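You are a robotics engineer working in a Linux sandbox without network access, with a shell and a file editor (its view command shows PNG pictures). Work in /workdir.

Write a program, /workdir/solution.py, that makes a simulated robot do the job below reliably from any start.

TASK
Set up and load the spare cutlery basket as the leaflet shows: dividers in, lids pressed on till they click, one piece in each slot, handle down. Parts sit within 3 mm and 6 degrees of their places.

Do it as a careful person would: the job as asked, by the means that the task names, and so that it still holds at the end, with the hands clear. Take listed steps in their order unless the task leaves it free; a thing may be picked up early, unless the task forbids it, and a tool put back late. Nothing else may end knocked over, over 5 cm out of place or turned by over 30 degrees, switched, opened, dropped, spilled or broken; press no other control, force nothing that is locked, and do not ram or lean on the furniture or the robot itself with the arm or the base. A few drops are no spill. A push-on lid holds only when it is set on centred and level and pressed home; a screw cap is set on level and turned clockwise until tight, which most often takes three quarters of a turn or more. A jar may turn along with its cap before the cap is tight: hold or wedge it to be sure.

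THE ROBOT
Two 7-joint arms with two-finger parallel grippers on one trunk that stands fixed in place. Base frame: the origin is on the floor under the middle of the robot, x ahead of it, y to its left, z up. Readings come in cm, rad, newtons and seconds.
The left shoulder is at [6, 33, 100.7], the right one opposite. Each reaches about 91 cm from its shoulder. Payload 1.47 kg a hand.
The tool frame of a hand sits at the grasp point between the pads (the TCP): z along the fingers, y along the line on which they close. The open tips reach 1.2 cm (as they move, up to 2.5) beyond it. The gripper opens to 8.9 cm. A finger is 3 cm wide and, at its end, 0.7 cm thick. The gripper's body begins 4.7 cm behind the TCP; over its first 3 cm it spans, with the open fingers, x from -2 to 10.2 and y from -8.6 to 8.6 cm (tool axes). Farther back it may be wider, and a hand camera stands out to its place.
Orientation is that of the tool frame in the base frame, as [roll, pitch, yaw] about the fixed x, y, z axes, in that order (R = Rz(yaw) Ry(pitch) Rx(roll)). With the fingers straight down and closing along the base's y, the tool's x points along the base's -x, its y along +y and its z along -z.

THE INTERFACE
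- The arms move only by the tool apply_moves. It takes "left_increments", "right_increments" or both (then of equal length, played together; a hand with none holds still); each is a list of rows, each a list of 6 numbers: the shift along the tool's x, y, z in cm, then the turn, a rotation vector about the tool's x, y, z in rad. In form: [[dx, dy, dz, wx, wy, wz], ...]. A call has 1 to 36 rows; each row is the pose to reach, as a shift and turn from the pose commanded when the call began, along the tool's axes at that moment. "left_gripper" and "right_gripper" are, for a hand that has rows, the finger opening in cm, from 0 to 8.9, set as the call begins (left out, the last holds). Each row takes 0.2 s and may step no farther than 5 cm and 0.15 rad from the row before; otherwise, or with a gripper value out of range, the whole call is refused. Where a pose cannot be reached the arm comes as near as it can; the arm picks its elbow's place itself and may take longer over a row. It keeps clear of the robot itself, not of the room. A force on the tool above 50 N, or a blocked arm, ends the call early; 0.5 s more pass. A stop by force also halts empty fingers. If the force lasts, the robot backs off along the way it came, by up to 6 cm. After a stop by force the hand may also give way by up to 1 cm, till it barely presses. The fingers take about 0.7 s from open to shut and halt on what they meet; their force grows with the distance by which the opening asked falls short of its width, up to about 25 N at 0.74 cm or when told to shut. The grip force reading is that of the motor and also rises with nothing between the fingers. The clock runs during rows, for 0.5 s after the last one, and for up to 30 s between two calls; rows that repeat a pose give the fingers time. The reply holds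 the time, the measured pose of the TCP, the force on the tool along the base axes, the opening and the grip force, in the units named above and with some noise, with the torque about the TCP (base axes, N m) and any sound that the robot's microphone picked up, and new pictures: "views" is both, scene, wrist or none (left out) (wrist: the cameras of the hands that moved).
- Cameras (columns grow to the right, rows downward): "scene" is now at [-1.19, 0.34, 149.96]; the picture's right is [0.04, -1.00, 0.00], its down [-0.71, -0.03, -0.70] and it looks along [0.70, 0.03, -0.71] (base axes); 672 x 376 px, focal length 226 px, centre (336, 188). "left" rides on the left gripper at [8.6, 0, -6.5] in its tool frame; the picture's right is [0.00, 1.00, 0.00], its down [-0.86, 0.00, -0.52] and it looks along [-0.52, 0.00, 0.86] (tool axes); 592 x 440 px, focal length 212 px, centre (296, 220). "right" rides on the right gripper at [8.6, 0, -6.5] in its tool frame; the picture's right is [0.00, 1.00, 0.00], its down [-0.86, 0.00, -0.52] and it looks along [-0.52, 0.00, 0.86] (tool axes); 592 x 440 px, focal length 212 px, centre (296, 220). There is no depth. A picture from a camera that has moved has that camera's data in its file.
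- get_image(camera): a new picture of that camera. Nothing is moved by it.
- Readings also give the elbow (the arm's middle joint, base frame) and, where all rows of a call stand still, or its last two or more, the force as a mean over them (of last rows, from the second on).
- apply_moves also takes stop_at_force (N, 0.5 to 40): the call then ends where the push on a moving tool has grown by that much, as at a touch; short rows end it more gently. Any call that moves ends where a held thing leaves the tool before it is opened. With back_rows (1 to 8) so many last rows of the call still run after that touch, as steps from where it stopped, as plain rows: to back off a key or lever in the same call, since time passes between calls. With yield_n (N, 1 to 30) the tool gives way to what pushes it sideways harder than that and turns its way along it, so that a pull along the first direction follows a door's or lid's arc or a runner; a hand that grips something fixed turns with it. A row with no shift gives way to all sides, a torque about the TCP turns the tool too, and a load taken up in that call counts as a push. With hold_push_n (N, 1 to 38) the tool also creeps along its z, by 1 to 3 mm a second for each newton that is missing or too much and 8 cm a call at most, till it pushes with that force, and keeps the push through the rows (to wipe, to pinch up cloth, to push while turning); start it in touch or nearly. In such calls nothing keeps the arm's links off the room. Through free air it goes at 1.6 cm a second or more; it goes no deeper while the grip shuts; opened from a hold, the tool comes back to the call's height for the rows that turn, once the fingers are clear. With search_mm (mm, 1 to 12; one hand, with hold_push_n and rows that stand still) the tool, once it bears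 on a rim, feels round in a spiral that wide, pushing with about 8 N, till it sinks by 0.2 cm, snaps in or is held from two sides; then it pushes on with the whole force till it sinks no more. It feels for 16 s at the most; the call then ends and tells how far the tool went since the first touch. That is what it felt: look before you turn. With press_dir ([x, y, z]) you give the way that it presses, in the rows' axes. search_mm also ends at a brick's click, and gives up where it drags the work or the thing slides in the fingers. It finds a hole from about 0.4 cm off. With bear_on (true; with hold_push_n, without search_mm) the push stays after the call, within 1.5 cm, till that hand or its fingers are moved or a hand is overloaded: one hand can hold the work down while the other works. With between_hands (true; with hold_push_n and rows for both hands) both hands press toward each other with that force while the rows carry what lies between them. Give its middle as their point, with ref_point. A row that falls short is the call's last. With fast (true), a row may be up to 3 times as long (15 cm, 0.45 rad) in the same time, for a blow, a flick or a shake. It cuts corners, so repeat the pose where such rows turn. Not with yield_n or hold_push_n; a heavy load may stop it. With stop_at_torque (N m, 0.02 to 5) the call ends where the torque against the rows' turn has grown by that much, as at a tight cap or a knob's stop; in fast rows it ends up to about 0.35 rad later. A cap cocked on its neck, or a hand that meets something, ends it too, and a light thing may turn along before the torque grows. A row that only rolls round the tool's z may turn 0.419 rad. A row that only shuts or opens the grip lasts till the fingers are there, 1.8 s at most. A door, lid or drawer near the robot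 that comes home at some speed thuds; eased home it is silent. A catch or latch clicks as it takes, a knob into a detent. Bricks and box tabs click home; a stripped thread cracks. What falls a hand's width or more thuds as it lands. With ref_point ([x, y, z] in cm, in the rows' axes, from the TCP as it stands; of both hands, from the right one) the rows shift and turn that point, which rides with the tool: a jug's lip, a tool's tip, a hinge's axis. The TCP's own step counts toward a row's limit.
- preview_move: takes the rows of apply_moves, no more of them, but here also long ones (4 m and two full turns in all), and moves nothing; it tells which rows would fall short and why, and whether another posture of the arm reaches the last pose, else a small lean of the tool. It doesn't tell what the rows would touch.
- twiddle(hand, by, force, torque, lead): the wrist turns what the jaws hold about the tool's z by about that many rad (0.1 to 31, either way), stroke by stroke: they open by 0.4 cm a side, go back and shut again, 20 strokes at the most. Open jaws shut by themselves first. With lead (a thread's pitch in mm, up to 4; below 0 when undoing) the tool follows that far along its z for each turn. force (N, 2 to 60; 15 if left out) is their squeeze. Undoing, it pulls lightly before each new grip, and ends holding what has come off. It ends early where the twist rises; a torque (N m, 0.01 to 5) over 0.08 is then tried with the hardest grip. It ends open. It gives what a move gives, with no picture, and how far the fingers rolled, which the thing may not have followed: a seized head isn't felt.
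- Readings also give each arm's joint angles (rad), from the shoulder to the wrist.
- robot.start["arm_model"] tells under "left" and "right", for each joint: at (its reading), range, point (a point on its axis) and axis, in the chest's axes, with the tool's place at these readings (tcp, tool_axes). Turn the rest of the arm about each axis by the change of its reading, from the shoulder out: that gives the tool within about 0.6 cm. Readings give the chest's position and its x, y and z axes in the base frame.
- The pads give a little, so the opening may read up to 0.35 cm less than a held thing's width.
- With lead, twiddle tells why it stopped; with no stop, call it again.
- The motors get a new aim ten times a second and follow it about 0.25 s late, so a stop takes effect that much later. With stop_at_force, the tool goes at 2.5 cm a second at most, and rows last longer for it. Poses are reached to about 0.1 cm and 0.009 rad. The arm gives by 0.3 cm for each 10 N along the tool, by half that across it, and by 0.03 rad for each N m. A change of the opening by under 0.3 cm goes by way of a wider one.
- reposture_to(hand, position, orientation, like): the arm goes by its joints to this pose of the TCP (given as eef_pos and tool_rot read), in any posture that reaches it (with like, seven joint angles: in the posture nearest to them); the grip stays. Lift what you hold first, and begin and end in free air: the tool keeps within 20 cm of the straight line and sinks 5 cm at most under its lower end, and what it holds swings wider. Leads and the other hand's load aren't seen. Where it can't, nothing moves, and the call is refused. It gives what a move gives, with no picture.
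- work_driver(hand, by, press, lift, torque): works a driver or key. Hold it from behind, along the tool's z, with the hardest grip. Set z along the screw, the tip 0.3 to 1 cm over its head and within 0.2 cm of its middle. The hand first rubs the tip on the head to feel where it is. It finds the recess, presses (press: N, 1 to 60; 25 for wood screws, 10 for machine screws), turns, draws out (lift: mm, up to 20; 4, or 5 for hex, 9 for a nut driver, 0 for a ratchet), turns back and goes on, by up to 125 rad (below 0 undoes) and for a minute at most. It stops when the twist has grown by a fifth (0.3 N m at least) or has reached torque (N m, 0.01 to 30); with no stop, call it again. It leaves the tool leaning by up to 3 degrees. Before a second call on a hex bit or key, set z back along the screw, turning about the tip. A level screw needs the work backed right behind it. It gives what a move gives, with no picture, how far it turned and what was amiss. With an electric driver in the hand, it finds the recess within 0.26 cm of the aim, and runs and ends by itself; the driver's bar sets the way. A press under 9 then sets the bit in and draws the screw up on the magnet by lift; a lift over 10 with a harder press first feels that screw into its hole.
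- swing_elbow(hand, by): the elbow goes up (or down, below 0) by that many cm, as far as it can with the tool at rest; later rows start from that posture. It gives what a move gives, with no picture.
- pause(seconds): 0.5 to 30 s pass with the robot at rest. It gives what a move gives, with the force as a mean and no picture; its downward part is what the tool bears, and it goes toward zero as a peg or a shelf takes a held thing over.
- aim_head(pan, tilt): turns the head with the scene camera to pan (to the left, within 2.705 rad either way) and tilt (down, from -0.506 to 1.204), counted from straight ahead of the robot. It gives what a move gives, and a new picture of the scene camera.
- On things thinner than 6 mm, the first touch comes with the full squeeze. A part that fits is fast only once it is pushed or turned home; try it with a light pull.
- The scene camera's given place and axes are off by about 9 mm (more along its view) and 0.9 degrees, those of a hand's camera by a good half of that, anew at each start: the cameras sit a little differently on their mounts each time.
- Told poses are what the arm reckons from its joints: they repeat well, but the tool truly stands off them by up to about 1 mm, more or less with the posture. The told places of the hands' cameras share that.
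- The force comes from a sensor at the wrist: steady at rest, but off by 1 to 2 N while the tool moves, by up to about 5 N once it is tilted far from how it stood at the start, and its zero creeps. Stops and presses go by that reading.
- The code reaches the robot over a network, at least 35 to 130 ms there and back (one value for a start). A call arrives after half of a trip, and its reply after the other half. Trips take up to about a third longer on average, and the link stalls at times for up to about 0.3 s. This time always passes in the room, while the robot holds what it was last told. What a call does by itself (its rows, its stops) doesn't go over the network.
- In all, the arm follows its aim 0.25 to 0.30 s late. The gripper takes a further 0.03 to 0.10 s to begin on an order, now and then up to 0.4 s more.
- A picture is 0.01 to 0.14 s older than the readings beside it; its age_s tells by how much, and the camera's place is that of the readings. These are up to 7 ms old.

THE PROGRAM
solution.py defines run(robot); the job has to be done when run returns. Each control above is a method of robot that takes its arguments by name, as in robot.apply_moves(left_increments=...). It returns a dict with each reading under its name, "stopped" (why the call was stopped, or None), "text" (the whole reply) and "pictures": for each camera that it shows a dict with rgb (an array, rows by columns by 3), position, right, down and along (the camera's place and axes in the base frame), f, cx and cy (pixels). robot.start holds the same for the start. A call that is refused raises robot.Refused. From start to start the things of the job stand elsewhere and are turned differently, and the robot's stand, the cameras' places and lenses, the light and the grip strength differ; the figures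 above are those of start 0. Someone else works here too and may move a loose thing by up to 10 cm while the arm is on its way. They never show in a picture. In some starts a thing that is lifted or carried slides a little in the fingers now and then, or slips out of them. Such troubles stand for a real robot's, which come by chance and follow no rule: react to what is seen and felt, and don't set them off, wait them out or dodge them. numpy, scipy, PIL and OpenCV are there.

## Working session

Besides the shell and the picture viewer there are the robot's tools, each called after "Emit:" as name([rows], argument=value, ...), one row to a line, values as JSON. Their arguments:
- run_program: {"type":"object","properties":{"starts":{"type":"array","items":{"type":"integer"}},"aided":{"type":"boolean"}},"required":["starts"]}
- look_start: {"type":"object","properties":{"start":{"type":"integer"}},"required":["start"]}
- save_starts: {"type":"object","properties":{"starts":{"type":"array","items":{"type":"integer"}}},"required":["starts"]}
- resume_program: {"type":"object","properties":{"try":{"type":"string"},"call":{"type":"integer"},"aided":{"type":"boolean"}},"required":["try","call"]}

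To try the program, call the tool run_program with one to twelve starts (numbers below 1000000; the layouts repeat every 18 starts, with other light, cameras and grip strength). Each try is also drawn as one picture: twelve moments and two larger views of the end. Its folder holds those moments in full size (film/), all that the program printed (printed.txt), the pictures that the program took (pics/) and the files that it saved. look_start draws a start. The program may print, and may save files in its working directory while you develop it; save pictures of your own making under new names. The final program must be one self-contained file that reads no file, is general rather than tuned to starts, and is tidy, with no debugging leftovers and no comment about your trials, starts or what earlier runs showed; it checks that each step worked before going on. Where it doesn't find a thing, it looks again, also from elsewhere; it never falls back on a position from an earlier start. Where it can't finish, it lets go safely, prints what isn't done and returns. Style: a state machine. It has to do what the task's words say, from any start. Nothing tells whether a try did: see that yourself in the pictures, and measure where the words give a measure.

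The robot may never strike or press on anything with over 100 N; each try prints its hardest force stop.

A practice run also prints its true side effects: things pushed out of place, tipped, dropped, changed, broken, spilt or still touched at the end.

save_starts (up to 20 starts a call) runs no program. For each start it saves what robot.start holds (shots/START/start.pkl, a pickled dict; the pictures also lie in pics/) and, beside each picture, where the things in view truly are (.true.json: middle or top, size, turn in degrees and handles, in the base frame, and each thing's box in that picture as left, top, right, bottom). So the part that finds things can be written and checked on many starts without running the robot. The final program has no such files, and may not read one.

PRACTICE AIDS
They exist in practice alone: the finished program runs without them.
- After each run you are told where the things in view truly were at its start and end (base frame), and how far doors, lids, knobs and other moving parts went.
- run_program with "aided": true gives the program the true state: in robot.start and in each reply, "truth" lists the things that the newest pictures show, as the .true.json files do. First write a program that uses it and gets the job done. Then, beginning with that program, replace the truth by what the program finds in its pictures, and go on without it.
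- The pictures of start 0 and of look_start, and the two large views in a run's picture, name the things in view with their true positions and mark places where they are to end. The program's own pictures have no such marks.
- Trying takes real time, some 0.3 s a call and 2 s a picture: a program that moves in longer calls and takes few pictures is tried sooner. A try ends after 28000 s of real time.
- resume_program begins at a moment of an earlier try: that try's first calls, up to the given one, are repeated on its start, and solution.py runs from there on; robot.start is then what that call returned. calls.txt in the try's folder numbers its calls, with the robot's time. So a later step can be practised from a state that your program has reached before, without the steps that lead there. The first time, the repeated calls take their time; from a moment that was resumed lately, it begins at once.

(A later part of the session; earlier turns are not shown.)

Emit:
run_program(starts=[25,26,27,28,29,30,31,35], aided=true)

```text
start 25: the program ran to its end; ended at 1092 s after 563 calls; force stops 0; side effects: none; picture: runs/016_start25/film.png
truly, at the start (base frame, cm): basket divider middle [53.0, -0.3, 78.4], turned -90.0 degrees; basket divider middle [53.0, -5.5, 78.4], turned -90.0 degrees; basket divider middle [53.0, -10.7, 78.4], turned -90.0 degrees; dinner fork middle [68.3, 36.0, 76.2], turned -90.0 degrees; dinner fork middle [68.3, 31.6, 76.2], turned -90.0 degrees; dinner fork middle [68.3, 27.2, 76.2], turned -90.0 degrees; soup spoon middle [68.0, 22.4, 76.1], turned -90.0 degrees; soup spoon middle [68.0, 17.3, 76.1], turned -90.0 degrees; soup spoon middle [68.0, 12.2, 76.1], turned -90.0 degrees; cake fork middle [66.1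, -23.8, 76.2], turned -90.0 degrees; cake fork middle [66.1, -28.2, 76.2], turned -90.0 degrees; cake fork middle [66.1, -32.6, 76.2], turned -90.0 degrees; coffee spoon middle [65.9, -37.1, 76.2], turned -90.0 degrees; coffee spoon middle [65.9, -41.5, 76.2], turned -90.0 degrees; coffee spoon middle [65.9, -45.9, 76.2], turned -90.0 degrees; slotted lid middle [62.9, 48.4, 75.1], turned -127.0 degrees
truly, at the end (base frame, cm): basket divider middle [69.5, -1.2, 78.8], turned -90.0 degrees; basket divider middle [69.5, -7.2, 78.8], turned -90.0 degrees; basket divider middle [69.5, -13.2, 78.8], turned -90.0 degrees; dinner fork middle [72.7, 1.8, 85.0], turned -90.0 degrees; dinner fork middle [69.4, 1.9, 85.0], turned -91.0 degrees; dinner fork middle [66.1, 1.9, 85.0], turned -90.0 degrees; soup spoon middle [72.9, -4.2, 84.7], turned -90.0 degrees; soup spoon middle [69.5, -4.2, 84.7], turned -90.0 degrees; soup spoon middle [66.3, -4.2, 84.7], turned -90.0 degrees; cake fork middle [72.8, -10.2, 82.8], turned -90.0 degrees; cake fork middle [69.4, -10.3, 82.8], turned -90.0 degrees; cake fork middle [66.2, -10.1, 82.8], turned -90.0 degrees; coffee spoon middle [72.6, -16.3, 82.6], turned -90.0 degrees; coffee spoon middle [69.5, -16.2, 82.6], turned -89.0 degrees; coffee spoon middle [66.2, -16.3, 82.6], turned -90.0 degrees; slotted lid middle [69.4, 1.8, 83.7], turned -90.0 degrees
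fee spoon share 0.88 moved [-0.   -0.02 -0.01] [ 0.   -0.03 -0.17] at [ 56.99 -17.44  94.12] [ 143.99  -72.54 -143.04]
     twist 1.9
     fit Assembly share 0.79 moved [-0.04 -0.02  0.07] [ 0.11 -0.1  -0.08] at [69.2  -7.17 74.87] [ 0.11 -0.1  -0.32]
  553 t1072 l app 6 [62.4, -18.16, 98.42] F [0.7, 0.2, -0.1] w 2.44 q [1.0, 0.8, -0.2, 1.1, -0.8, 0.9, -1.9]
  look v0554_insert_piece_l.pkl
     T coffee spoon [72.6, -16.3, 82.6] -90.0 1 [75.2, 90.0]
     T coffee spoon [69.5, -16.2, 82.6] -89.0 0 [75.2, 90.0]
     T coffee spoon [64.6, -17.1, 92.6] -88.0 17 [85.2, 100.0]
     HELD coffee spoon truth - model [0.14 0.02 0.04] truth -88.0 17 model [ 145.46  -72.91 -144.45]
     match moved [0. 0. 0.] [0. 0. 0.]
     fit coffee spoon share 0.93 moved [-0.   -0.01 -0.01] [ 0.   -0.09  0.02] at [ 64.48 -17.13  92.56] [ 145.67  -72.84 -144.67]
     twist 0.8
     fit lid share 0.93 moved [-0.05  0.01  0.  ] [ 0.   -0.    0.01] at [ 69.16 -16.23  82.7 ] [ 0.   -0.   -0.31]
  555 t1076 l app 21 [62.36, -18.23, 96.49] F [0.8, 0.4, 1.1] w 2.44 q [1.0, 0.8, -0.2, 1.1, -0.8, 0.9, -1.8] stopped in row 16 (left hand): the force on the tool changed by as much as was asked; the commanded pose now lies on the row's line, as far along as the tool got
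  556 t1080 l app 14 [65.32, -16.25, 95.61] F [-0.4, -0.6, 0.3] w 2.44 q [0.8, 0.8, 0.0, 1.1, -0.6, 0.9, -2.1]
  557 t1083 l app 15 [65.35, -16.15, 89.1] F [0.7, -2.6, 0.5] w 2.44 q [0.8, 0.9, 0.0, 1.2, -0.6, 0.7, -2.0]
  558 t1084 l app 1 [65.35, -16.14, 89.11] F [0.4, 0.2, 0.3] w 3.49 q [0.8, 0.9, 0.0, 1.2, -0.6, 0.7, -2.0]
  559 t1086 l app 5 [61.94, -16.04, 96.05] F [0.6, 0.2, 0.2] w 3.49 q [0.8, 0.7, 0.0, 1.3, -0.6, 0.8, -2.0]
  look v0560_insert_piece_l.pkl
     T coffee spoon [72.6, -16.3, 82.6] -90.0 1 [75.2, 90.0]
     T coffee spoon [69.5, -16.2, 82.6] -89.0 0 [75.2, 90.0]
     T coffee spoon [66.2, -16.3, 82.6] -90.0 0 [75.2, 90.0]
     fit Assembly share 0.80 moved [0.03 0.02 0.07] [ 0.09 -0.09 -0.01] at [69.22 -7.16 74.87] [ 0.09 -0.09 -0.33]
== choose  (call 560, cpu 138, real 1429)
== finish  (call 560, cpu 138, real 1429)
The basket is set up and loaded.
  561 t1089 l rep  [52.91, 4.13, 99.13] F [0.7, -0.2, 0.2] w 3.49 q [0.6, 0.1, 0.1, 1.9, -0.5, 1.0, -1.4]
  562 t1090 l rep  [43.91, 24.17, 102.19] F [0.2, 0.2, 0.7] w 3.49 q [0.1, -0.4, 0.1, 2.3, -0.1, 1.1, -1.2]
  563 t1092 l rep  [34.88, 44.28, 105.28] F [0.4, 0.0, 0.6] w 3.49 q [-0.4, -0.7, -0.1, 2.4, 0.2, 1.3, -1.2]
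real 1434.1126866340637 cpu 138.419327888

start 26: the program ran to its end; ended at 416 s after 227 calls; force stops 0; side effects: none; picture: runs/016_start26/film.png
truly, at the start (base frame, cm): basket divider middle [48.0, -10.3, 78.4], turned -90.0 degrees; basket divider middle [48.0, -15.5, 78.4], turned -90.0 degrees; basket divider middle [48.0, -20.7, 78.4], turned -90.0 degrees; dinner fork middle [63.3, 26.0, 76.2], turned -90.0 degrees; dinner fork middle [63.3, 21.6, 76.2], turned -90.0 degrees; dinner fork middle [63.3, 17.2, 76.2], turned -90.0 degrees; soup spoon middle [63.0, 12.4, 76.1], turned -90.0 degrees; soup spoon middle [63.0, 7.3, 76.1], turned -90.0 degrees; soup spoon middle [63.0, 2.2, 76.1], turned -90.0 degrees; cake fork middle [61.1, -33.8, 76.2], turned -90.0 degrees; cake fork middle [61.1, -38.2, 76.2], turned -90.0 degrees; cake fork middle [61.1, -42.6, 76.2], turned -90.0 degrees; coffee spoon middle [60.9, -47.1, 76.2], turned -90.0 degrees; coffee spoon middle [60.9, -51.5, 76.2], turned -90.0 degrees; coffee spoon middle [60.9, -55.9, 76.2], turned -90.0 degrees; slotted lid middle [48.3, 28.3, 75.9], turned 174.0 degrees
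truly, at the end (base frame, cm): basket divider middle [64.5, -11.4, 78.8], turned -90.0 degrees; basket divider middle [64.5, -17.3, 78.8], turned -90.0 degrees; basket divider middle [64.5, -23.3, 78.8], turned -90.0 degrees; dinner fork middle [63.3, 26.0, 76.2], turned -90.0 degrees; dinner fork middle [63.3, 21.6, 76.2], turned -90.0 degrees; dinner fork middle [63.3, 17.2, 76.2], turned -90.0 degrees; soup spoon middle [63.0, 12.4, 76.1], turned -90.0 degrees; soup spoon middle [63.0, 7.3, 76.1], turned -90.0 degrees; soup spoon middle [63.0, 2.2, 76.1], turned -90.0 degrees; cake fork middle [61.1, -33.8, 76.2], turned -90.0 degrees; cake fork middle [61.1, -38.2, 76.2], turned -90.0 degrees; cake fork middle [61.1, -42.6, 76.2], turned -90.0 degrees; coffee spoon middle [60.9, -47.1, 76.2], turned -90.0 degrees; coffee spoon middle [60.9, -51.5, 76.2], turned -90.0 degrees; coffee spoon middle [60.9, -55.9, 76.2], turned -90.0 degrees; slotted lid middle [64.4, -8.4, 83.7], turned 90.0 degrees
-0.7, -0.2, -0.5] w 0.0 q [0.5, -0.0, -0.2, 2.2, -0.2, 0.6, 0.4]
  216 t395 r rep  [46.29, -17.29, 104.86] F [-0.7, -0.3, -0.6] w 0.0 q [0.3, -0.5, 0.1, 2.5, -0.2, 0.7, 0.6]
  look v0217_find_basket_r.pkl
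     fit Assembly share 0.83 moved [0.21 0.   0.01] [ 0.21 -0.05 -0.63] at [ 64.33 -17.29  74.81] [ 0.21 -0.04 -0.63]
     fit Assembly share 0.83 moved [-0.04  0.01  0.01] [ 0.21 -0.05 -0.17] at [ 64.33 -17.29  74.81] [ 0.21 -0.05 -0.63]
== inspect lid 3 (call 217, cpu 80, real 606)
  218 t401 r rep  [44.7, -20.15, 90.98] F [-1.2, -0.5, -0.5] w 0.0 q [0.8, -0.0, 0.0, 2.9, 1.0, -0.8, -0.3]
  look v0219_inspect_r.pkl
     fit Assembly share 0.81 moved [-0.   -0.04  0.02] [ 0.11 -0.06 -0.07] at [ 64.33 -17.34  74.82] [ 0.11 -0.06 -0.7 ]
     fit lid share 0.58 moved [ 0.53 -0.14  0.03] [ 1.84  4.74 -0.57] at [ 64.81 -20.51  82.74] [ 1.82  4.75 -1.19]
  220 t404 r rep  [56.96, -20.3, 93.37] F [-0.5, -0.3, -0.5] w 0.0 q [0.5, 0.0, -0.2, 2.2, -0.2, 0.6, 0.4]
== press_lid lid 3 (call 220, cpu 80, real 615)
  look v0221_press_lid_r.pkl
     fit Assembly share 0.86 moved [0.06 0.01 0.01] [0.01 0.02 0.25] at [ 64.38 -17.35  74.81] [ 0.01  0.02 -0.45]
     fit lid share 0.58 moved [ 0.19 -0.28 -0.79] [0.89 4.52 0.12] at [ 64.55 -20.63  81.91] [ 0.89  4.52 -0.3 ]
  222 t406 r app 4 [64.93, -20.34, 90.3] F [-0.7, 0.0, -0.1] w 2.61 q [0.4, 0.3, -0.2, 2.0, -0.0, 0.5, 0.3]
  223 t407 r app 3 [64.92, -20.33, 87.22] F [-0.5, -0.2, -0.4] w 2.61 q [0.4, 0.4, -0.2, 2.0, -0.0, 0.5, 0.3]
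  224 t412 r app 21 [64.94, -20.33, 84.79] F [-0.4, -0.1, -0.3] w 2.61 q [0.4, 0.4, -0.2, 2.0, -0.0, 0.4, 0.3]
  225 t413 r app 4 [60.23, -20.28, 91.6] F [-0.8, -0.2, -0.4] w 2.61 q [0.5, 0.1, -0.2, 2.1, -0.1, 0.5, 0.3]
  look v0226_press_lid_r.pkl
     T slotted lid [64.4, -8.4, 83.7] 90.0 0 [82.6, 84.8]
     fit Assembly share 0.82 moved [-0.02  0.01 -0.  ] [ 0.03 -0.02  0.11] at [ 64.37 -17.34  74.8 ] [ 0.03 -0.02 -0.34]
     fit lid share 0.48 moved [ 0.51 -0.3  -0.98] [ 0.89 -1.53  0.71] at [ 64.85 -20.64  81.71] [ 0.88 -1.53  0.36]
lid 3: the lid is not home
== recover lid 3 (call 226, cpu 81, real 624)
== finish lid 3 (call 226, cpu 81, real 624)
Not done: lid 3, lid 4, dinner fork 1, dinner fork 2, dinner fork 3, soup spoon 1, soup spoon 2, soup spoon 3, cake fork 1, cake fork 2, cake fork 3, coffee spoon 1, coffee spoon 2, coffee spoon 3
  227 t416 r rep  [34.87, -44.28, 105.33] F [-0.4, -0.2, -0.2] w 2.61 q [-0.4, -0.7, -0.1, 2.4, 0.2, 1.3, -1.2]
real 626.136064529419 cpu 81.4182081

start 27: the program ran to its end; ended at 1108 s after 568 calls; force stops 0; side effects: none; picture: runs/016_start27/film.png
truly, at the start (base frame, cm): basket divider middle [58.0, 4.7, 78.4], turned -90.0 degrees; basket divider middle [58.0, -0.5, 78.4], turned -90.0 degrees; basket divider middle [58.0, -5.7, 78.4], turned -90.0 degrees; dinner fork middle [73.3, 41.0, 76.2], turned -90.0 degrees; dinner fork middle [73.3, 36.6, 76.2], turned -90.0 degrees; dinner fork middle [73.3, 32.2, 76.2], turned -90.0 degrees; soup spoon middle [73.0, 27.4, 76.1], turned -90.0 degrees; soup spoon middle [73.0, 22.3, 76.1], turned -90.0 degrees; soup spoon middle [73.0, 17.2, 76.1], turned -90.0 degrees; cake fork middle [71.1, -18.8, 76.2], turned -90.0 degrees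; cake fork middle [71.1, -23.2, 76.2], turned -90.0 degrees; cake fork middle [71.1, -27.6, 76.2], turned -90.0 degrees; coffee spoon middle [70.9, -32.1, 76.2], turned -90.0 degrees; coffee spoon middle [70.9, -36.5, 76.2], turned -90.0 degrees; coffee spoon middle [70.9, -40.9, 76.2], turned -90.0 degrees; slotted lid middle [54.6, 43.3, 75.9], turned 130.0 degrees
truly, at the end (base frame, cm): basket divider middle [74.6, 3.5, 78.8], turned -90.0 degrees; basket divider middle [74.6, -2.5, 78.8], turned -90.0 degrees; basket divider middle [74.6, -8.5, 78.8], turned -90.0 degrees; dinner fork middle [77.9, 6.6, 85.0], turned -90.0 degrees; dinner fork middle [74.5, 6.6, 85.0], turned -90.0 degrees; dinner fork middle [71.2, 6.6, 85.0], turned -90.0 degrees; soup spoon middle [78.0, 0.6, 84.7], turned -90.0 degrees; soup spoon middle [74.8, 0.6, 84.7], turned -90.0 degrees; soup spoon middle [71.4, 0.5, 84.7], turned -90.0 degrees; cake fork middle [77.9, -5.5, 82.8], turned -91.0 degrees; cake fork middle [74.6, -5.4, 82.8], turned -90.0 degrees; cake fork middle [71.1, -5.4, 82.8], turned -90.0 degrees; coffee spoon middle [77.9, -11.4, 82.6], turned -89.0 degrees; coffee spoon middle [74.5, -11.4, 82.6], turned -90.0 degrees; coffee spoon middle [71.3, -11.4, 82.6], turned -90.0 degrees; slotted lid middle [74.6, 6.5, 83.8], turned 90.0 degrees
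moved [-0.   -0.08 -0.01] [ 0.    0.16 -0.15] at [ 62.26 -12.84  94.16] [ 146.15  -72.   -145.08]
     twist -2.2
     fit Assembly share 0.76 moved [-0.11  0.04 -0.02] [ 0.09 -0.05  0.01] at [74.34 -2.45 74.78] [ 0.09 -0.05  0.24]
  558 t1088 l app 6 [67.53, -13.39, 98.38] F [-0.7, -0.1, 0.0] w 2.44 q [0.9, 0.8, -0.2, 1.2, -0.9, 0.8, -1.8]
  look v0559_insert_piece_l.pkl
     T coffee spoon [77.9, -11.4, 82.6] -89.0 0 [75.2, 90.0]
     T coffee spoon [74.5, -11.4, 82.6] -90.0 1 [75.2, 90.0]
     T coffee spoon [69.6, -12.3, 92.7] -87.0 16 [85.2, 100.1]
     HELD coffee spoon truth - model [-0.01  0.08  0.14] truth -87.0 16 model [ 145.47  -73.   -143.71]
     match moved [0.15 0.   0.  ] [0. 1. 0.]
     fit coffee spoon share 0.76 moved [-0.01 -0.   -0.01] [-0.   -0.3  -0.13] at [ 69.53 -12.4   92.68] [ 143.79  -73.5  -141.95]
     twist 1.4
     fit lid share 0.83 moved [ 0.06 -0.03 -0.  ] [-0.   -0.   -0.22] at [ 74.42 -11.5   82.7 ] [-0.   -0.    0.03]
  560 t1092 l app 22 [67.62, -13.45, 96.3] F [-0.6, -0.2, 1.3] w 2.44 q [0.9, 0.8, -0.2, 1.2, -1.0, 0.8, -1.8] stopped in row 16 (left hand): the force on the tool changed by as much as was asked; the commanded pose now lies on the row's line, as far along as the tool got
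  561 t1096 l app 14 [70.42, -11.42, 95.4] F [-1.4, -0.3, 0.1] w 2.44 q [0.7, 0.8, 0.0, 1.2, -0.7, 0.7, -2.0]
  562 t1100 l app 15 [70.49, -11.39, 88.86] F [-0.1, -3.0, 0.7] w 2.44 q [0.7, 0.9, -0.0, 1.2, -0.7, 0.6, -1.9]
  563 t1101 l app 1 [70.56, -11.29, 88.87] F [-0.5, 0.1, 0.3] w 3.47 q [0.7, 0.9, -0.0, 1.2, -0.7, 0.7, -1.9]
  564 t1102 l app 5 [66.68, -11.31, 95.49] F [-0.5, 0.0, 0.1] w 3.47 q [0.7, 0.7, 0.0, 1.3, -0.7, 0.7, -1.9]
  look v0565_insert_piece_l.pkl
     T coffee spoon [77.9, -11.4, 82.6] -89.0 0 [75.2, 90.0]
     T coffee spoon [74.5, -11.4, 82.6] -90.0 1 [75.2, 90.0]
     T coffee spoon [71.3, -11.4, 82.6] -90.0 0 [75.2, 90.0]
     fit Assembly share 0.70 moved [0.1  0.   0.03] [ 0.08 -0.06  0.03] at [74.44 -2.45 74.83] [ 0.08 -0.06  0.28]
== choose  (call 565, cpu 141, real 1445)
== finish  (call 565, cpu 141, real 1445)
The basket is set up and loaded.
  566 t1105 l rep  [56.06, 7.23, 98.77] F [-0.3, 0.0, 0.0] w 3.47 q [0.6, 0.1, 0.1, 1.9, -0.6, 0.9, -1.3]
  567 t1106 l rep  [45.45, 25.72, 102.01] F [-0.6, 0.0, 0.7] w 3.47 q [0.1, -0.4, 0.1, 2.3, -0.1, 1.1, -1.1]
  568 t1108 l rep  [34.89, 44.28, 105.31] F [-0.3, -0.2, 0.1] w 3.47 q [-0.4, -0.7, -0.1, 2.4, 0.2, 1.3, -1.2]
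real 1449.9839923381805 cpu 141.599249052

start 28: the program ran to its end; ended at 1118 s after 606 calls; force stops 0; side effects: none; picture: runs/016_start28/film.png
truly, at the start (base frame, cm): basket divider middle [48.0, -5.3, 78.4], turned -90.0 degrees; basket divider middle [48.0, -10.5, 78.4], turned -90.0 degrees; basket divider middle [48.0, -15.7, 78.4], turned -90.0 degrees; dinner fork middle [63.3, 31.0, 76.2], turned -90.0 degrees; dinner fork middle [63.3, 26.6, 76.2], turned -90.0 degrees; dinner fork middle [63.3, 22.2, 76.2], turned -90.0 degrees; soup spoon middle [63.0, 17.4, 76.1], turned -90.0 degrees; soup spoon middle [63.0, 12.3, 76.1], turned -90.0 degrees; soup spoon middle [63.0, 7.2, 76.1], turned -90.0 degrees; cake fork middle [61.1, -28.8, 76.2], turned -90.0 degrees; cake fork middle [61.1, -33.2, 76.2], turned -90.0 degrees; cake fork middle [61.1, -37.6, 76.2], turned -90.0 degrees; coffee spoon middle [60.9, -42.1, 76.2], turned -90.0 degrees; coffee spoon middle [60.9, -46.5, 76.2], turned -90.0 degrees; coffee spoon middle [60.9, -50.9, 76.2], turned -90.0 degrees; slotted lid middle [45.5, 25.0, 75.9], turned 3.0 degrees
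truly, at the end (base frame, cm): basket divider middle [64.6, -5.9, 78.8], turned -90.0 degrees; basket divider middle [64.6, -11.9, 78.8], turned -90.0 degrees; basket divider middle [64.6, -17.9, 78.8], turned -90.0 degrees; dinner fork middle [67.9, -3.0, 85.0], turned -90.0 degrees; dinner fork middle [64.6, -2.9, 85.0], turned -90.0 degrees; dinner fork middle [61.3, -2.9, 85.0], turned -89.0 degrees; soup spoon middle [67.9, -8.8, 84.7], turned -90.0 degrees; soup spoon middle [64.8, -9.0, 84.7], turned -90.0 degrees; soup spoon middle [61.4, -8.9, 84.7], turned -91.0 degrees; cake fork middle [67.9, -15.0, 82.8], turned -90.0 degrees; cake fork middle [64.5, -15.0, 82.8], turned -90.0 degrees; cake fork middle [61.2, -14.8, 82.8], turned -90.0 degrees; coffee spoon middle [67.8, -21.0, 82.6], turned -88.0 degrees; coffee spoon middle [64.6, -20.8, 82.6], turned -90.0 degrees; coffee spoon middle [61.2, -20.8, 82.6], turned -90.0 degrees; slotted lid middle [64.6, -2.9, 83.8], turned -90.0 degrees
74 moved [-0.   -0.06 -0.01] [ 0.   -0.1  -0.32] at [ 52.07 -22.46  94.18] [ 145.13  -72.59 -143.71]
     twist 1.6
     fit Assembly share 0.69 moved [-0.14  0.    0.01] [ 0.04 -0.04  0.03] at [ 64.16 -12.01  74.81] [ 0.04 -0.04  0.24]
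  596 t1098 l app 6 [57.41, -22.99, 98.36] F [0.6, -1.1, -0.2] w 2.44 q [1.1, 0.8, -0.2, 1.1, -0.9, 1.0, -1.8]
  look v0597_insert_piece_l.pkl
     T coffee spoon [67.8, -21.0, 82.6] -88.0 1 [75.2, 90.0]
     T coffee spoon [64.6, -20.8, 82.6] -90.0 1 [75.2, 90.0]
     T coffee spoon [59.7, -21.7, 92.6] -87.0 15 [85.2, 100.1]
     HELD coffee spoon truth - model [0.21 0.25 0.05] truth -87.0 15 model [ 144.31  -72.96 -142.61]
     match moved [0. 0. 0.] [0. 0. 0.]
     fit coffee spoon share 0.79 moved [-0.   -0.   -0.01] [ 0.   -0.15  0.02] at [ 59.52 -21.96  92.56] [ 144.65  -72.85 -142.96]
     twist 0.9
     fit lid share 0.82 moved [ 0.12 -0.04  0.  ] [-0.    0.   -0.18] at [ 64.32 -21.1   82.7 ] [-0.    0.    0.06]
  598 t1102 l app 21 [57.44, -23.09, 96.39] F [0.8, -1.3, 1.0] w 2.44 q [1.1, 0.8, -0.2, 1.1, -0.9, 1.0, -1.7] stopped in row 16 (left hand): the force on the tool changed by as much as was asked; the commanded pose now lies on the row's line, as far along as the tool got
  599 t1106 l app 13 [60.4, -20.97, 95.52] F [-0.5, -1.5, -0.2] w 2.44 q [0.9, 0.8, -0.0, 1.1, -0.7, 0.9, -1.9]
  600 t1109 l app 15 [60.41, -21.02, 89.05] F [-1.5, -1.0, -0.2] w 2.44 q [0.9, 0.9, -0.1, 1.2, -0.7, 0.8, -1.8]
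  601 t1110 l app 1 [60.49, -21.0, 88.95] F [0.6, -1.1, 0.3] w 3.48 q [0.9, 0.9, -0.1, 1.2, -0.7, 0.8, -1.8]
  602 t1112 l app 5 [56.63, -20.91, 95.58] F [0.7, -0.2, 0.2] w 3.48 q [1.0, 0.7, -0.0, 1.3, -0.7, 0.8, -1.8]
  look v0603_insert_piece_l.pkl
     T coffee spoon [67.8, -21.0, 82.6] -88.0 1 [75.2, 90.0]
     T coffee spoon [64.6, -20.8, 82.6] -90.0 0 [75.2, 90.0]
     T coffee spoon [61.2, -20.8, 82.6] -90.0 2 [75.2, 90.0]
     fit Assembly share 0.64 moved [0.17 0.02 0.01] [ 0.04 -0.03 -0.06] at [ 64.32 -11.99  74.81] [ 0.04 -0.03  0.18]
== choose  (call 603, cpu 137, real 1475)
== finish  (call 603, cpu 137, real 1475)
The basket is set up and loaded.
  604 t1114 l rep  [49.38, 0.84, 98.8] F [0.2, -0.6, 0.1] w 3.48 q [0.7, 0.1, 0.1, 1.9, -0.5, 1.0, -1.2]
  605 t1116 l rep  [42.11, 22.53, 102.12] F [0.1, -0.3, 0.1] w 3.48 q [0.2, -0.5, 0.1, 2.4, -0.1, 1.1, -1.1]
  606 t1118 l rep  [34.89, 44.25, 105.28] F [0.0, -0.4, 0.5] w 3.48 q [-0.4, -0.7, -0.1, 2.4, 0.2, 1.3, -1.2]
real 1479.7642602920532 cpu 137.821866309

start 29: the program ran to its end; ended at 1175 s after 613 calls; force stops 0; side effects: none; picture: runs/016_start29/film.png
truly, at the start (base frame, cm): basket divider middle [48.0, -5.3, 78.4], turned -90.0 degrees; basket divider middle [48.0, -10.5, 78.4], turned -90.0 degrees; basket divider middle [48.0, -15.7, 78.4], turned -90.0 degrees; dinner fork middle [63.3, 31.0, 76.2], turned -90.0 degrees; dinner fork middle [63.3, 26.6, 76.2], turned -90.0 degrees; dinner fork middle [63.3, 22.2, 76.2], turned -90.0 degrees; soup spoon middle [63.0, 17.4, 76.1], turned -90.0 degrees; soup spoon middle [63.0, 12.3, 76.1], turned -90.0 degrees; soup spoon middle [63.0, 7.2, 76.1], turned -90.0 degrees; cake fork middle [61.1, -28.8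, 76.2], turned -90.0 degrees; cake fork middle [61.1, -33.2, 76.2], turned -90.0 degrees; cake fork middle [61.1, -37.6, 76.2], turned -90.0 degrees; coffee spoon middle [60.9, -42.1, 76.2], turned -90.0 degrees; coffee spoon middle [60.9, -46.5, 76.2], turned -90.0 degrees; coffee spoon middle [60.9, -50.9, 76.2], turned -90.0 degrees; slotted lid middle [44.2, 27.2, 75.9], turned 47.0 degrees
truly, at the end (base frame, cm): basket divider middle [64.5, -18.4, 78.8], turned -90.0 degrees; basket divider middle [64.5, -6.4, 78.8], turned -90.0 degrees; basket divider middle [64.5, -12.3, 78.8], turned -90.0 degrees; dinner fork middle [67.7, -3.4, 85.0], turned -89.0 degrees; dinner fork middle [64.3, -3.3, 85.0], turned -90.0 degrees; dinner fork middle [61.2, -3.4, 85.0], turned -90.0 degrees; soup spoon middle [67.9, -9.3, 84.7], turned -90.0 degrees; soup spoon middle [64.6, -9.4, 84.7], turned -90.0 degrees; soup spoon middle [61.3, -9.4, 84.7], turned -90.0 degrees; cake fork middle [67.7, -15.5, 82.8], turned -90.0 degrees; cake fork middle [64.5, -15.5, 82.8], turned -90.0 degrees; cake fork middle [61.2, -15.4, 82.8], turned -90.0 degrees; coffee spoon middle [67.7, -21.3, 82.6], turned -89.0 degrees; coffee spoon middle [64.4, -21.3, 82.6], turned -90.0 degrees; coffee spoon middle [61.2, -21.3, 82.6], turned -90.0 degrees; slotted lid middle [64.4, -3.4, 83.7], turned -90.0 degrees
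0.01] [ 0.    0.08 -0.02] at [ 52.16 -22.56  94.12] [ 143.35  -72.94 -142.02]
     twist 1.7
     fit Assembly share 0.73 moved [-0.17  0.03 -0.05] [-0.09 -0.09  0.2 ] at [ 64.28 -12.25  74.75] [-0.09 -0.09  0.41]
  603 t1155 l app 6 [57.57, -23.38, 98.41] F [-0.7, 0.4, -0.8] w 2.43 q [1.2, 0.9, -0.2, 1.0, -0.8, 1.0, -1.8]
  look v0604_insert_piece_l.pkl
     T coffee spoon [67.7, -21.3, 82.6] -89.0 1 [75.2, 90.0]
     T coffee spoon [64.4, -21.3, 82.6] -90.0 1 [75.2, 90.0]
     T coffee spoon [59.7, -22.3, 92.7] -87.0 16 [85.3, 100.1]
     HELD coffee spoon truth - model [ 0.02 -0.02  0.07] truth -87.0 16 model [ 145.43  -72.88 -143.84]
     match moved [0.15 0.   0.  ] [-0.  1.  0.]
     fit coffee spoon share 0.77 moved [-0.01 -0.02 -0.01] [ 0.   -0.56 -0.25] at [ 59.61 -22.3   92.76] [ 143.92  -73.09 -142.27]
     twist -0.1
     fit lid share 0.90 moved [ 0.09 -0.06 -0.  ] [-0.   -0.   -0.12] at [ 64.42 -21.33  82.7 ] [-0.   -0.    0.29]
  605 t1159 l app 22 [57.58, -23.38, 96.37] F [-0.2, 0.4, 0.0] w 2.43 q [1.2, 0.9, -0.3, 1.1, -0.9, 1.0, -1.7] stopped in row 16 (left hand): the force on the tool changed by as much as was asked; the commanded pose now lies on the row's line, as far along as the tool got
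  606 t1163 l app 14 [60.34, -21.36, 95.49] F [-1.4, 0.3, -0.4] w 2.43 q [1.0, 0.8, -0.1, 1.1, -0.6, 0.8, -1.9]
  607 t1167 l app 15 [60.42, -21.33, 88.96] F [-0.5, -0.8, -0.5] w 2.43 q [1.0, 0.9, -0.1, 1.2, -0.7, 0.7, -1.8]
  608 t1168 l app 1 [60.42, -21.33, 88.96] F [-0.8, 0.4, -1.0] w 3.51 q [1.0, 0.9, -0.1, 1.2, -0.7, 0.7, -1.8]
  609 t1169 l app 5 [56.57, -21.27, 95.57] F [-0.7, 0.2, -1.0] w 3.48 q [1.0, 0.7, -0.1, 1.3, -0.7, 0.8, -1.8]
  look v0610_insert_piece_l.pkl
     T coffee spoon [67.7, -21.3, 82.6] -89.0 1 [75.2, 90.0]
     T coffee spoon [64.4, -21.3, 82.6] -90.0 1 [75.2, 90.0]
     T coffee spoon [61.2, -21.3, 82.6] -90.0 0 [75.2, 90.0]
     fit Assembly share 0.72 moved [ 0.07 -0.02 -0.03] [-0.03 -0.1  -0.25] at [ 64.36 -12.26  74.77] [-0.03 -0.1   0.17]
== choose  (call 610, cpu 170, real 1520)
== finish  (call 610, cpu 170, real 1520)
The basket is set up and loaded.
  611 t1172 l rep  [49.36, 0.65, 98.85] F [-0.9, 0.9, -1.1] w 3.48 q [0.8, 0.1, 0.0, 1.9, -0.5, 1.0, -1.2]
  612 t1173 l rep  [42.17, 22.47, 102.06] F [-0.5, 0.1, -0.8] w 3.48 q [0.2, -0.5, 0.1, 2.4, -0.1, 1.1, -1.0]
  613 t1175 l rep  [34.91, 44.31, 105.34] F [-0.2, 0.4, -0.7] w 3.48 q [-0.4, -0.7, -0.1, 2.4, 0.2, 1.3, -1.2]
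real 1524.9905862808228 cpu 170.759296858

start 30: the program ran to its end; ended at 1134 s after 567 calls; force stops 0; side effects: none; picture: runs/016_start30/film.png
truly, at the start (base frame, cm): basket divider middle [48.0, 4.7, 78.4], turned -90.0 degrees; basket divider middle [48.0, -0.5, 78.4], turned -90.0 degrees; basket divider middle [48.0, -5.7, 78.4], turned -90.0 degrees; dinner fork middle [63.3, 41.0, 76.2], turned -90.0 degrees; dinner fork middle [63.3, 36.6, 76.2], turned -90.0 degrees; dinner fork middle [63.3, 32.2, 76.2], turned -90.0 degrees; soup spoon middle [63.0, 27.4, 76.1], turned -90.0 degrees; soup spoon middle [63.0, 22.3, 76.1], turned -90.0 degrees; soup spoon middle [63.0, 17.2, 76.1], turned -90.0 degrees; cake fork middle [61.1, -18.8, 76.2], turned -90.0 degrees; cake fork middle [61.1, -23.2, 76.2], turned -90.0 degrees; cake fork middle [61.1, -27.6, 76.2], turned -90.0 degrees; coffee spoon middle [60.9, -32.1, 76.2], turned -90.0 degrees; coffee spoon middle [60.9, -36.5, 76.2], turned -90.0 degrees; coffee spoon middle [60.9, -40.9, 76.2], turned -90.0 degrees; slotted lid middle [44.0, 44.9, 75.8], turned 46.0 degrees
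truly, at the end (base frame, cm): basket divider middle [64.6, 3.7, 78.8], turned -90.0 degrees; basket divider middle [64.6, -2.3, 78.8], turned -90.0 degrees; basket divider middle [64.6, -8.3, 78.8], turned -90.0 degrees; dinner fork middle [67.8, 6.8, 85.0], turned -90.0 degrees; dinner fork middle [64.5, 6.8, 85.0], turned -90.0 degrees; dinner fork middle [61.2, 6.8, 85.0], turned -90.0 degrees; soup spoon middle [68.0, 0.8, 84.7], turned -90.0 degrees; soup spoon middle [64.7, 0.7, 84.7], turned -91.0 degrees; soup spoon middle [61.4, 0.6, 84.7], turned -90.0 degrees; cake fork middle [67.9, -5.4, 82.8], turned -90.0 degrees; cake fork middle [64.6, -5.4, 82.8], turned -90.0 degrees; cake fork middle [61.3, -5.2, 82.8], turned -90.0 degrees; coffee spoon middle [67.9, -11.4, 82.6], turned -90.0 degrees; coffee spoon middle [64.6, -11.4, 82.6], turned -89.0 degrees; coffee spoon middle [61.3, -11.4, 82.6], turned -92.0 degrees; slotted lid middle [64.5, 6.7, 83.7], turned -90.0 degrees
th -87.0 17 model [ 145.7   -72.65 -144.38]
     match moved [-0.3 -0.   0. ] [0. 0. 0.]
     fit coffee spoon share 0.58 moved [ 0.    0.03 -0.01] [ 0.   -0.35 -0.43] at [ 52.13 -12.3   94.04] [ 145.2   -72.11 -143.86]
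     twist 4.1
     fit Assembly share 0.76 moved [-0.08 -0.02  0.06] [ 0.07 -0.1   0.08] at [64.23 -2.18 74.86] [ 0.07 -0.1   0.06]
  558 t1115 l app 6 [57.45, -13.28, 98.6] F [0.6, 0.1, -0.4] w 2.44 q [1.0, 0.5, -0.1, 1.6, -1.0, 0.9, -1.7]
  look v0559_insert_piece_l.pkl
     T coffee spoon [67.9, -11.4, 82.6] -90.0 0 [75.2, 90.0]
     T coffee spoon [64.6, -11.4, 82.6] -89.0 0 [75.2, 90.0]
     T coffee spoon [59.5, -12.2, 92.7] -90.0 16 [85.2, 100.1]
     HELD coffee spoon truth - model [-0.04 -0.03  0.1 ] truth -90.0 16 model [ 145.1   -72.91 -143.93]
     match moved [0. 0. 0.] [0. 0. 0.]
     fit coffee spoon share 0.73 moved [-0.    0.1  -0.01] [-0.   -0.03  0.54] at [ 59.55 -12.12  92.61] [ 146.61  -73.19 -145.51]
     twist -0.8
     fit lid share 0.72 moved [0.09 0.02 0.  ] [ 0.    0.   -0.04] at [ 64.32 -11.21  82.7 ] [0.   0.   0.02]
  560 t1119 l app 21 [57.53, -13.43, 96.5] F [1.0, -0.2, 0.8] w 2.44 q [1.0, 0.5, -0.1, 1.6, -1.0, 0.9, -1.7] stopped in row 17 (left hand): the force on the tool changed by as much as was asked; the commanded pose now lies on the row's line, as far along as the tool got
  561 t1123 l app 13 [60.47, -11.29, 95.6] F [-0.3, -0.6, -0.2] w 2.44 q [0.7, 0.5, 0.0, 1.5, -0.6, 0.7, -2.0]
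  562 t1127 l app 14 [60.54, -11.28, 89.11] F [0.2, -2.8, 0.8] w 2.44 q [0.8, 0.6, 0.0, 1.6, -0.7, 0.6, -1.9]
  563 t1128 l app 1 [60.62, -11.25, 89.11] F [0.8, -0.1, 0.0] w 3.48 q [0.8, 0.6, 0.0, 1.6, -0.7, 0.6, -1.9]
  564 t1130 l app 5 [57.18, -11.07, 96.03] F [0.7, -0.1, -0.1] w 3.48 q [0.8, 0.4, 0.0, 1.7, -0.7, 0.7, -1.9]
  look v0565_insert_piece_l.pkl
     T coffee spoon [67.9, -11.4, 82.6] -90.0 0 [75.2, 90.0]
     T coffee spoon [64.6, -11.4, 82.6] -89.0 0 [75.2, 90.0]
     T coffee spoon [61.3, -11.4, 82.6] -92.0 0 [75.2, 90.0]
     fit Assembly share 0.71 moved [0.1  0.02 0.07] [ 0.02 -0.1  -0.05] at [64.33 -2.17 74.87] [ 0.02 -0.1   0.  ]
== choose  (call 565, cpu 136, real 1460)
== finish  (call 565, cpu 136, real 1460)
The basket is set up and loaded.
  566 t1132 l app 3 [57.18, -11.11, 101.04] F [0.7, 0.1, -0.1] w 3.48 q [0.7, 0.4, 0.1, 1.6, -0.6, 0.8, -2.0]
  567 t1134 l rep  [34.95, 44.31, 105.29] F [0.5, -0.2, -0.1] w 3.48 q [-0.3, -0.7, -0.2, 2.4, 0.2, 1.3, -1.2]
real 1462.828535079956 cpu 136.469785427

start 31: the program ran to its end; ended at 275 s after 107 calls; force stops 0; side effects: none; picture: runs/016_start31/film.png
truly, at the start (base frame, cm): basket divider middle [43.0, 4.7, 78.4], turned -90.0 degrees; basket divider middle [43.0, -0.5, 78.4], turned -90.0 degrees; basket divider middle [43.0, -5.7, 78.4], turned -90.0 degrees; dinner fork middle [58.3, 41.0, 76.2], turned -90.0 degrees; dinner fork middle [58.3, 36.6, 76.2], turned -90.0 degrees; dinner fork middle [58.3, 32.2, 76.2], turned -90.0 degrees; soup spoon middle [58.0, 27.4, 76.1], turned -90.0 degrees; soup spoon middle [58.0, 22.3, 76.1], turned -90.0 degrees; soup spoon middle [58.0, 17.2, 76.1], turned -90.0 degrees; cake fork middle [56.1, -18.8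, 76.2], turned -90.0 degrees; cake fork middle [56.1, -23.2, 76.2], turned -90.0 degrees; cake fork middle [56.1, -27.6, 76.2], turned -90.0 degrees; coffee spoon middle [55.9, -32.1, 76.2], turned -90.0 degrees; coffee spoon middle [55.9, -36.5, 76.2], turned -90.0 degrees; coffee spoon middle [55.9, -40.9, 76.2], turned -90.0 degrees; slotted lid middle [40.5, 35.0, 75.9], turned 3.0 degrees
truly, at the end (base frame, cm): basket divider middle [43.0, 4.7, 78.4], turned -90.0 degrees; basket divider middle [43.0, -0.5, 78.4], turned -90.0 degrees; basket divider middle [43.0, -5.7, 78.4], turned -90.0 degrees; dinner fork middle [58.3, 41.0, 76.2], turned -90.0 degrees; dinner fork middle [58.3, 36.6, 76.2], turned -90.0 degrees; dinner fork middle [58.3, 32.2, 76.2], turned -90.0 degrees; soup spoon middle [58.0, 27.4, 76.1], turned -90.0 degrees; soup spoon middle [58.0, 22.3, 76.1], turned -90.0 degrees; soup spoon middle [58.0, 17.2, 76.1], turned -90.0 degrees; cake fork middle [56.1, -18.8, 76.2], turned -90.0 degrees; cake fork middle [56.1, -23.2, 76.2], turned -90.0 degrees; cake fork middle [56.1, -27.6, 76.2], turned -90.0 degrees; coffee spoon middle [55.9, -32.1, 76.2], turned -90.0 degrees; coffee spoon middle [55.9, -36.5, 76.2], turned -90.0 degrees; coffee spoon middle [55.9, -40.9, 76.2], turned -90.0 degrees; slotted lid middle [40.5, 35.0, 75.9], turned 3.0 degrees
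et [59.06 -2.65 74.82 -0.   -0.   -0.7 ] share 0.42 4
divider 1: the left camera's pictures of the basket do not agree
== recover divider 1 (call 92, cpu 33, real 353)
  93 t235 l app 1 [48.25, 1.09, 94.8] F [0.3, 0.0, 0.0] w 1.2 q [0.5, 0.1, 0.1, 2.0, 0.2, 1.0, 2.1]
== find_basket divider 1 (call 93, cpu 33, real 356)
  94 t240 l rep  [34.91, 44.3, 105.34] F [0.5, -0.1, 0.1] w 1.2 q [-0.3, -0.7, -0.2, 2.4, 0.2, 1.3, -1.2]
  95 t243 r rep  [41.2, -2.32, 104.79] F [0.1, 0.0, 0.3] w 0.0 q [0.7, -0.3, 0.2, 2.3, -0.5, 0.9, 1.1]
  look v0096_find_basket_r.pkl
     fit Assembly share 0.81 moved [ 0.27  0.02 -0.04] [-0.11 -0.11 -0.19] at [59.24 -2.36 74.76] [-0.11 -0.11 -0.19]
     fit Assembly share 0.30 moved [ 1.    0.58 -0.52] [-0.33  0.59 -1.77] at [ 60.78 -41.    74.28] [ -0.34   0.58 -89.77]
     fit Assembly share 0.34 moved [ 0.01  0.7  -0.67] [ 0.17  0.09 -1.36] at [38.01 37.36 74.13] [ 0.17  0.09 -5.36]
     fit Assembly share 0.81 moved [ 0.02  0.02 -0.04] [-0.12 -0.11  0.01] at [59.24 -2.36 74.76] [-0.12 -0.11 -0.19]
== calibrate divider 1 (call 96, cpu 36, real 367)
  97 t247 l app 1 [34.93, 44.28, 105.33] F [0.2, -0.1, -0.1] w 0.0 q [-0.3, -0.7, -0.2, 2.4, 0.2, 1.3, -1.2]
  98 t250 r rep  [34.89, -44.24, 105.31] F [0.0, 0.3, -0.1] w 0.0 q [-0.4, -0.7, -0.1, 2.4, 0.2, 1.3, -1.2]
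  99 t254 l rep  [50.19, -0.36, 92.66] F [0.2, -0.2, 0.0] w 0.0 q [0.6, 0.1, 0.1, 2.2, -0.7, 0.6, 1.3]
  look v0100_calibrate_l.pkl
  101 t259 l rep  [49.25, 9.17, 91.99] F [0.4, 0.1, 0.0] w 0.0 q [0.1, 0.1, 0.1, 2.3, 1.0, 0.9, -2.0]
  look v0102_calibrate_l.pkl
  103 t262 l rep  [51.88, 3.59, 95.31] F [0.1, -0.4, 0.0] w 0.0 q [0.7, 0.1, 0.0, 2.2, -0.8, 0.7, -1.7]
  look v0104_calibrate_l.pkl
  105 t268 l rep  [48.27, 1.08, 94.76] F [0.1, 0.1, 0.2] w 0.0 q [0.7, 0.1, -0.1, 2.0, 0.2, 1.0, 2.1]
  look v0106_calibrate_l.pkl
     calibration [ 0.19 -0.34 -0.24 -0.28 -0.1   0.63] basket [59.04 -2.67 74.82 -0.   -0.   -0.67] share 0.36 4
divider 1: the left camera's pictures of the basket do not agree
== recover divider 1 (call 106, cpu 39, real 398)
== finish divider 1 (call 106, cpu 39, real 398)
Not done: divider 1, divider 2, divider 3, lid 1, lid 2, lid 3, lid 4, dinner fork 1, dinner fork 2, dinner fork 3, soup spoon 1, soup spoon 2, soup spoon 3, cake fork 1, cake fork 2, cake fork 3, coffee spoon 1, coffee spoon 2, coffee spoon 3
  107 t275 l rep  [34.9, 44.27, 105.3] F [0.2, -0.1, 0.2] w 0.0 q [-0.3, -0.7, -0.2, 2.4, 0.2, 1.3, -1.2]
real 403.601092338562 cpu 38.685609042

start 35: the program ran to its end; ended at 1436 s after 739 calls; force stops 0; side effects: none; picture: runs/016_start35/film.png
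truly, at the start (base frame, cm): basket divider middle [63.0, 9.7, 78.4], turned -90.0 degrees; basket divider middle [63.0, 4.5, 78.4], turned -90.0 degrees; basket divider middle [63.0, -0.7, 78.4], turned -90.0 degrees; dinner fork middle [78.3, 46.0, 76.2], turned -90.0 degrees; dinner fork middle [78.3, 41.6, 76.2], turned -90.0 degrees; dinner fork middle [78.3, 37.2, 76.2], turned -90.0 degrees; soup spoon middle [78.0, 32.4, 76.1], turned -90.0 degrees; soup spoon middle [78.0, 27.3, 76.1], turned -90.0 degrees; soup spoon middle [78.0, 22.2, 76.1], turned -90.0 degrees; cake fork middle [76.1, -13.8, 76.2], turned -90.0 degrees; cake fork middle [76.1, -18.2, 76.2], turned -90.0 degrees; cake fork middle [76.1, -22.6, 76.2], turned -90.0 degrees; coffee spoon middle [75.9, -27.1, 76.2], turned -90.0 degrees; coffee spoon middle [75.9, -31.5, 76.2], turned -90.0 degrees; coffee spoon middle [75.9, -35.9, 76.2], turned -90.0 degrees; slotted lid middle [59.2, 41.7, 75.9], turned -48.0 degrees
truly, at the end (base frame, cm): basket divider middle [79.5, 8.7, 78.8], turned -90.0 degrees; basket divider middle [79.5, 2.8, 78.8], turned -90.0 degrees; basket divider middle [61.1, 2.8, 76.4], turned 122.0 degrees; dinner fork middle [82.6, 11.8, 85.0], turned -90.0 degrees; dinner fork middle [79.4, 11.8, 85.0], turned -90.0 degrees; dinner fork middle [76.1, 11.9, 85.0], turned -90.0 degrees; soup spoon middle [83.0, 5.7, 84.7], turned -90.0 degrees; soup spoon middle [79.6, 5.7, 84.7], turned -91.0 degrees; soup spoon middle [76.3, 5.8, 84.7], turned -90.0 degrees; cake fork middle [82.7, -0.3, 82.8], turned -90.0 degrees; cake fork middle [79.3, -0.3, 82.8], turned -89.0 degrees; cake fork middle [76.0, -0.2, 82.8], turned -90.0 degrees; coffee spoon middle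 [82.7, -6.2, 82.6], turned -90.0 degrees; coffee spoon middle [79.4, -6.3, 82.6], turned -88.0 degrees; coffee spoon middle [76.1, -6.3, 82.6], turned -90.0 degrees; slotted lid middle [79.4, 11.8, 83.7], turned -90.0 degrees
   fit coffee spoon share 0.88 moved [-0.   -0.05 -0.01] [0.   0.01 0.37] at [67.22 -7.42 94.19] [ 147.36  -72.37 -146.88]
     twist -0.6
     fit Assembly share 0.69 moved [-0.29 -0.12  0.03] [ 0.05 -0.04  0.06] at [79.18  2.76 74.83] [ 0.05 -0.04 -0.34]
  729 t1414 l app 6 [72.33, -8.18, 98.46] F [-0.5, 0.4, -0.8] w 2.45 q [0.8, 0.8, -0.2, 1.2, -0.9, 0.7, -1.9]
  look v0730_insert_piece_l.pkl
     T coffee spoon [82.7, -6.3, 82.6] -90.0 0 [75.2, 90.0]
     T coffee spoon [79.4, -6.3, 82.6] -88.0 0 [75.2, 90.0]
     T coffee spoon [74.5, -7.2, 92.7] -88.0 16 [85.2, 100.1]
     HELD coffee spoon truth - model [ 0.06 -0.03  0.05] truth -88.0 16 model [ 146.4   -72.9  -145.19]
     match moved [0. 0. 0.] [0. 0. 0.]
     fit coffee spoon share 0.93 moved [-0.   -0.03 -0.01] [0.   0.13 0.03] at [74.44 -7.2  92.64] [ 146.24  -73.03 -145.02]
     twist -0.1
     fit lid share 0.84 moved [0.03 0.01 0.  ] [ 0.   -0.   -0.12] at [79.18 -6.27 82.7 ] [ 0.   -0.   -0.45]
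  731 t1419 l app 21 [72.31, -8.23, 96.39] F [-0.5, 0.2, -0.2] w 2.45 q [0.8, 0.8, -0.2, 1.2, -1.0, 0.7, -1.8] stopped in row 17 (left hand): the force on the tool changed by as much as was asked; the commanded pose now lies on the row's line, as far along as the tool got
  732 t1423 l app 13 [75.33, -6.14, 95.52] F [-0.7, -0.8, -0.3] w 2.45 q [0.6, 0.8, 0.1, 1.1, -0.6, 0.7, -2.2]
  733 t1427 l app 15 [75.33, -6.15, 88.96] F [0.1, -2.7, -0.7] w 2.45 q [0.6, 0.9, 0.0, 1.1, -0.7, 0.6, -2.1]
  734 t1428 l app 1 [75.37, -6.06, 88.93] F [0.1, 1.0, -1.0] w 3.52 q [0.6, 0.9, 0.0, 1.1, -0.7, 0.6, -2.1]
  735 t1429 l app 5 [71.58, -6.0, 95.62] F [-0.2, 0.8, -1.0] w 3.52 q [0.6, 0.7, 0.0, 1.3, -0.7, 0.7, -2.1]
  look v0736_insert_piece_l.pkl
     T coffee spoon [82.7, -6.2, 82.6] -90.0 0 [75.2, 90.0]
     T coffee spoon [79.4, -6.3, 82.6] -88.0 0 [75.2, 90.0]
     T coffee spoon [76.1, -6.3, 82.6] -90.0 0 [75.2, 90.0]
     fit Assembly share 0.68 moved [0.01 0.   0.1 ] [ 0.1  -0.05 -0.03] at [79.19  2.78 74.9 ] [ 0.1  -0.05 -0.37]
== choose  (call 736, cpu 176, real 1835)
== finish  (call 736, cpu 176, real 1835)
The basket is set up and loaded.
  737 t1432 l app 6 [71.53, -5.9, 111.69] F [0.0, 0.9, -0.7] w 3.52 q [0.6, 0.7, 0.1, 0.9, -0.5, 1.1, -2.4]
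  738 t1434 l rep  [34.88, 44.26, 110.28] F [0.1, 0.3, -0.4] w 3.52 q [-0.4, -0.7, -0.1, 2.3, 0.2, 1.4, -1.2]
  739 t1436 l app 4 [34.94, 44.23, 105.27] F [0.3, 0.1, -0.2] w 3.52 q [-0.4, -0.7, -0.1, 2.4, 0.2, 1.3, -1.2]
real 1840.3816163539886 cpu 176.456635739
```

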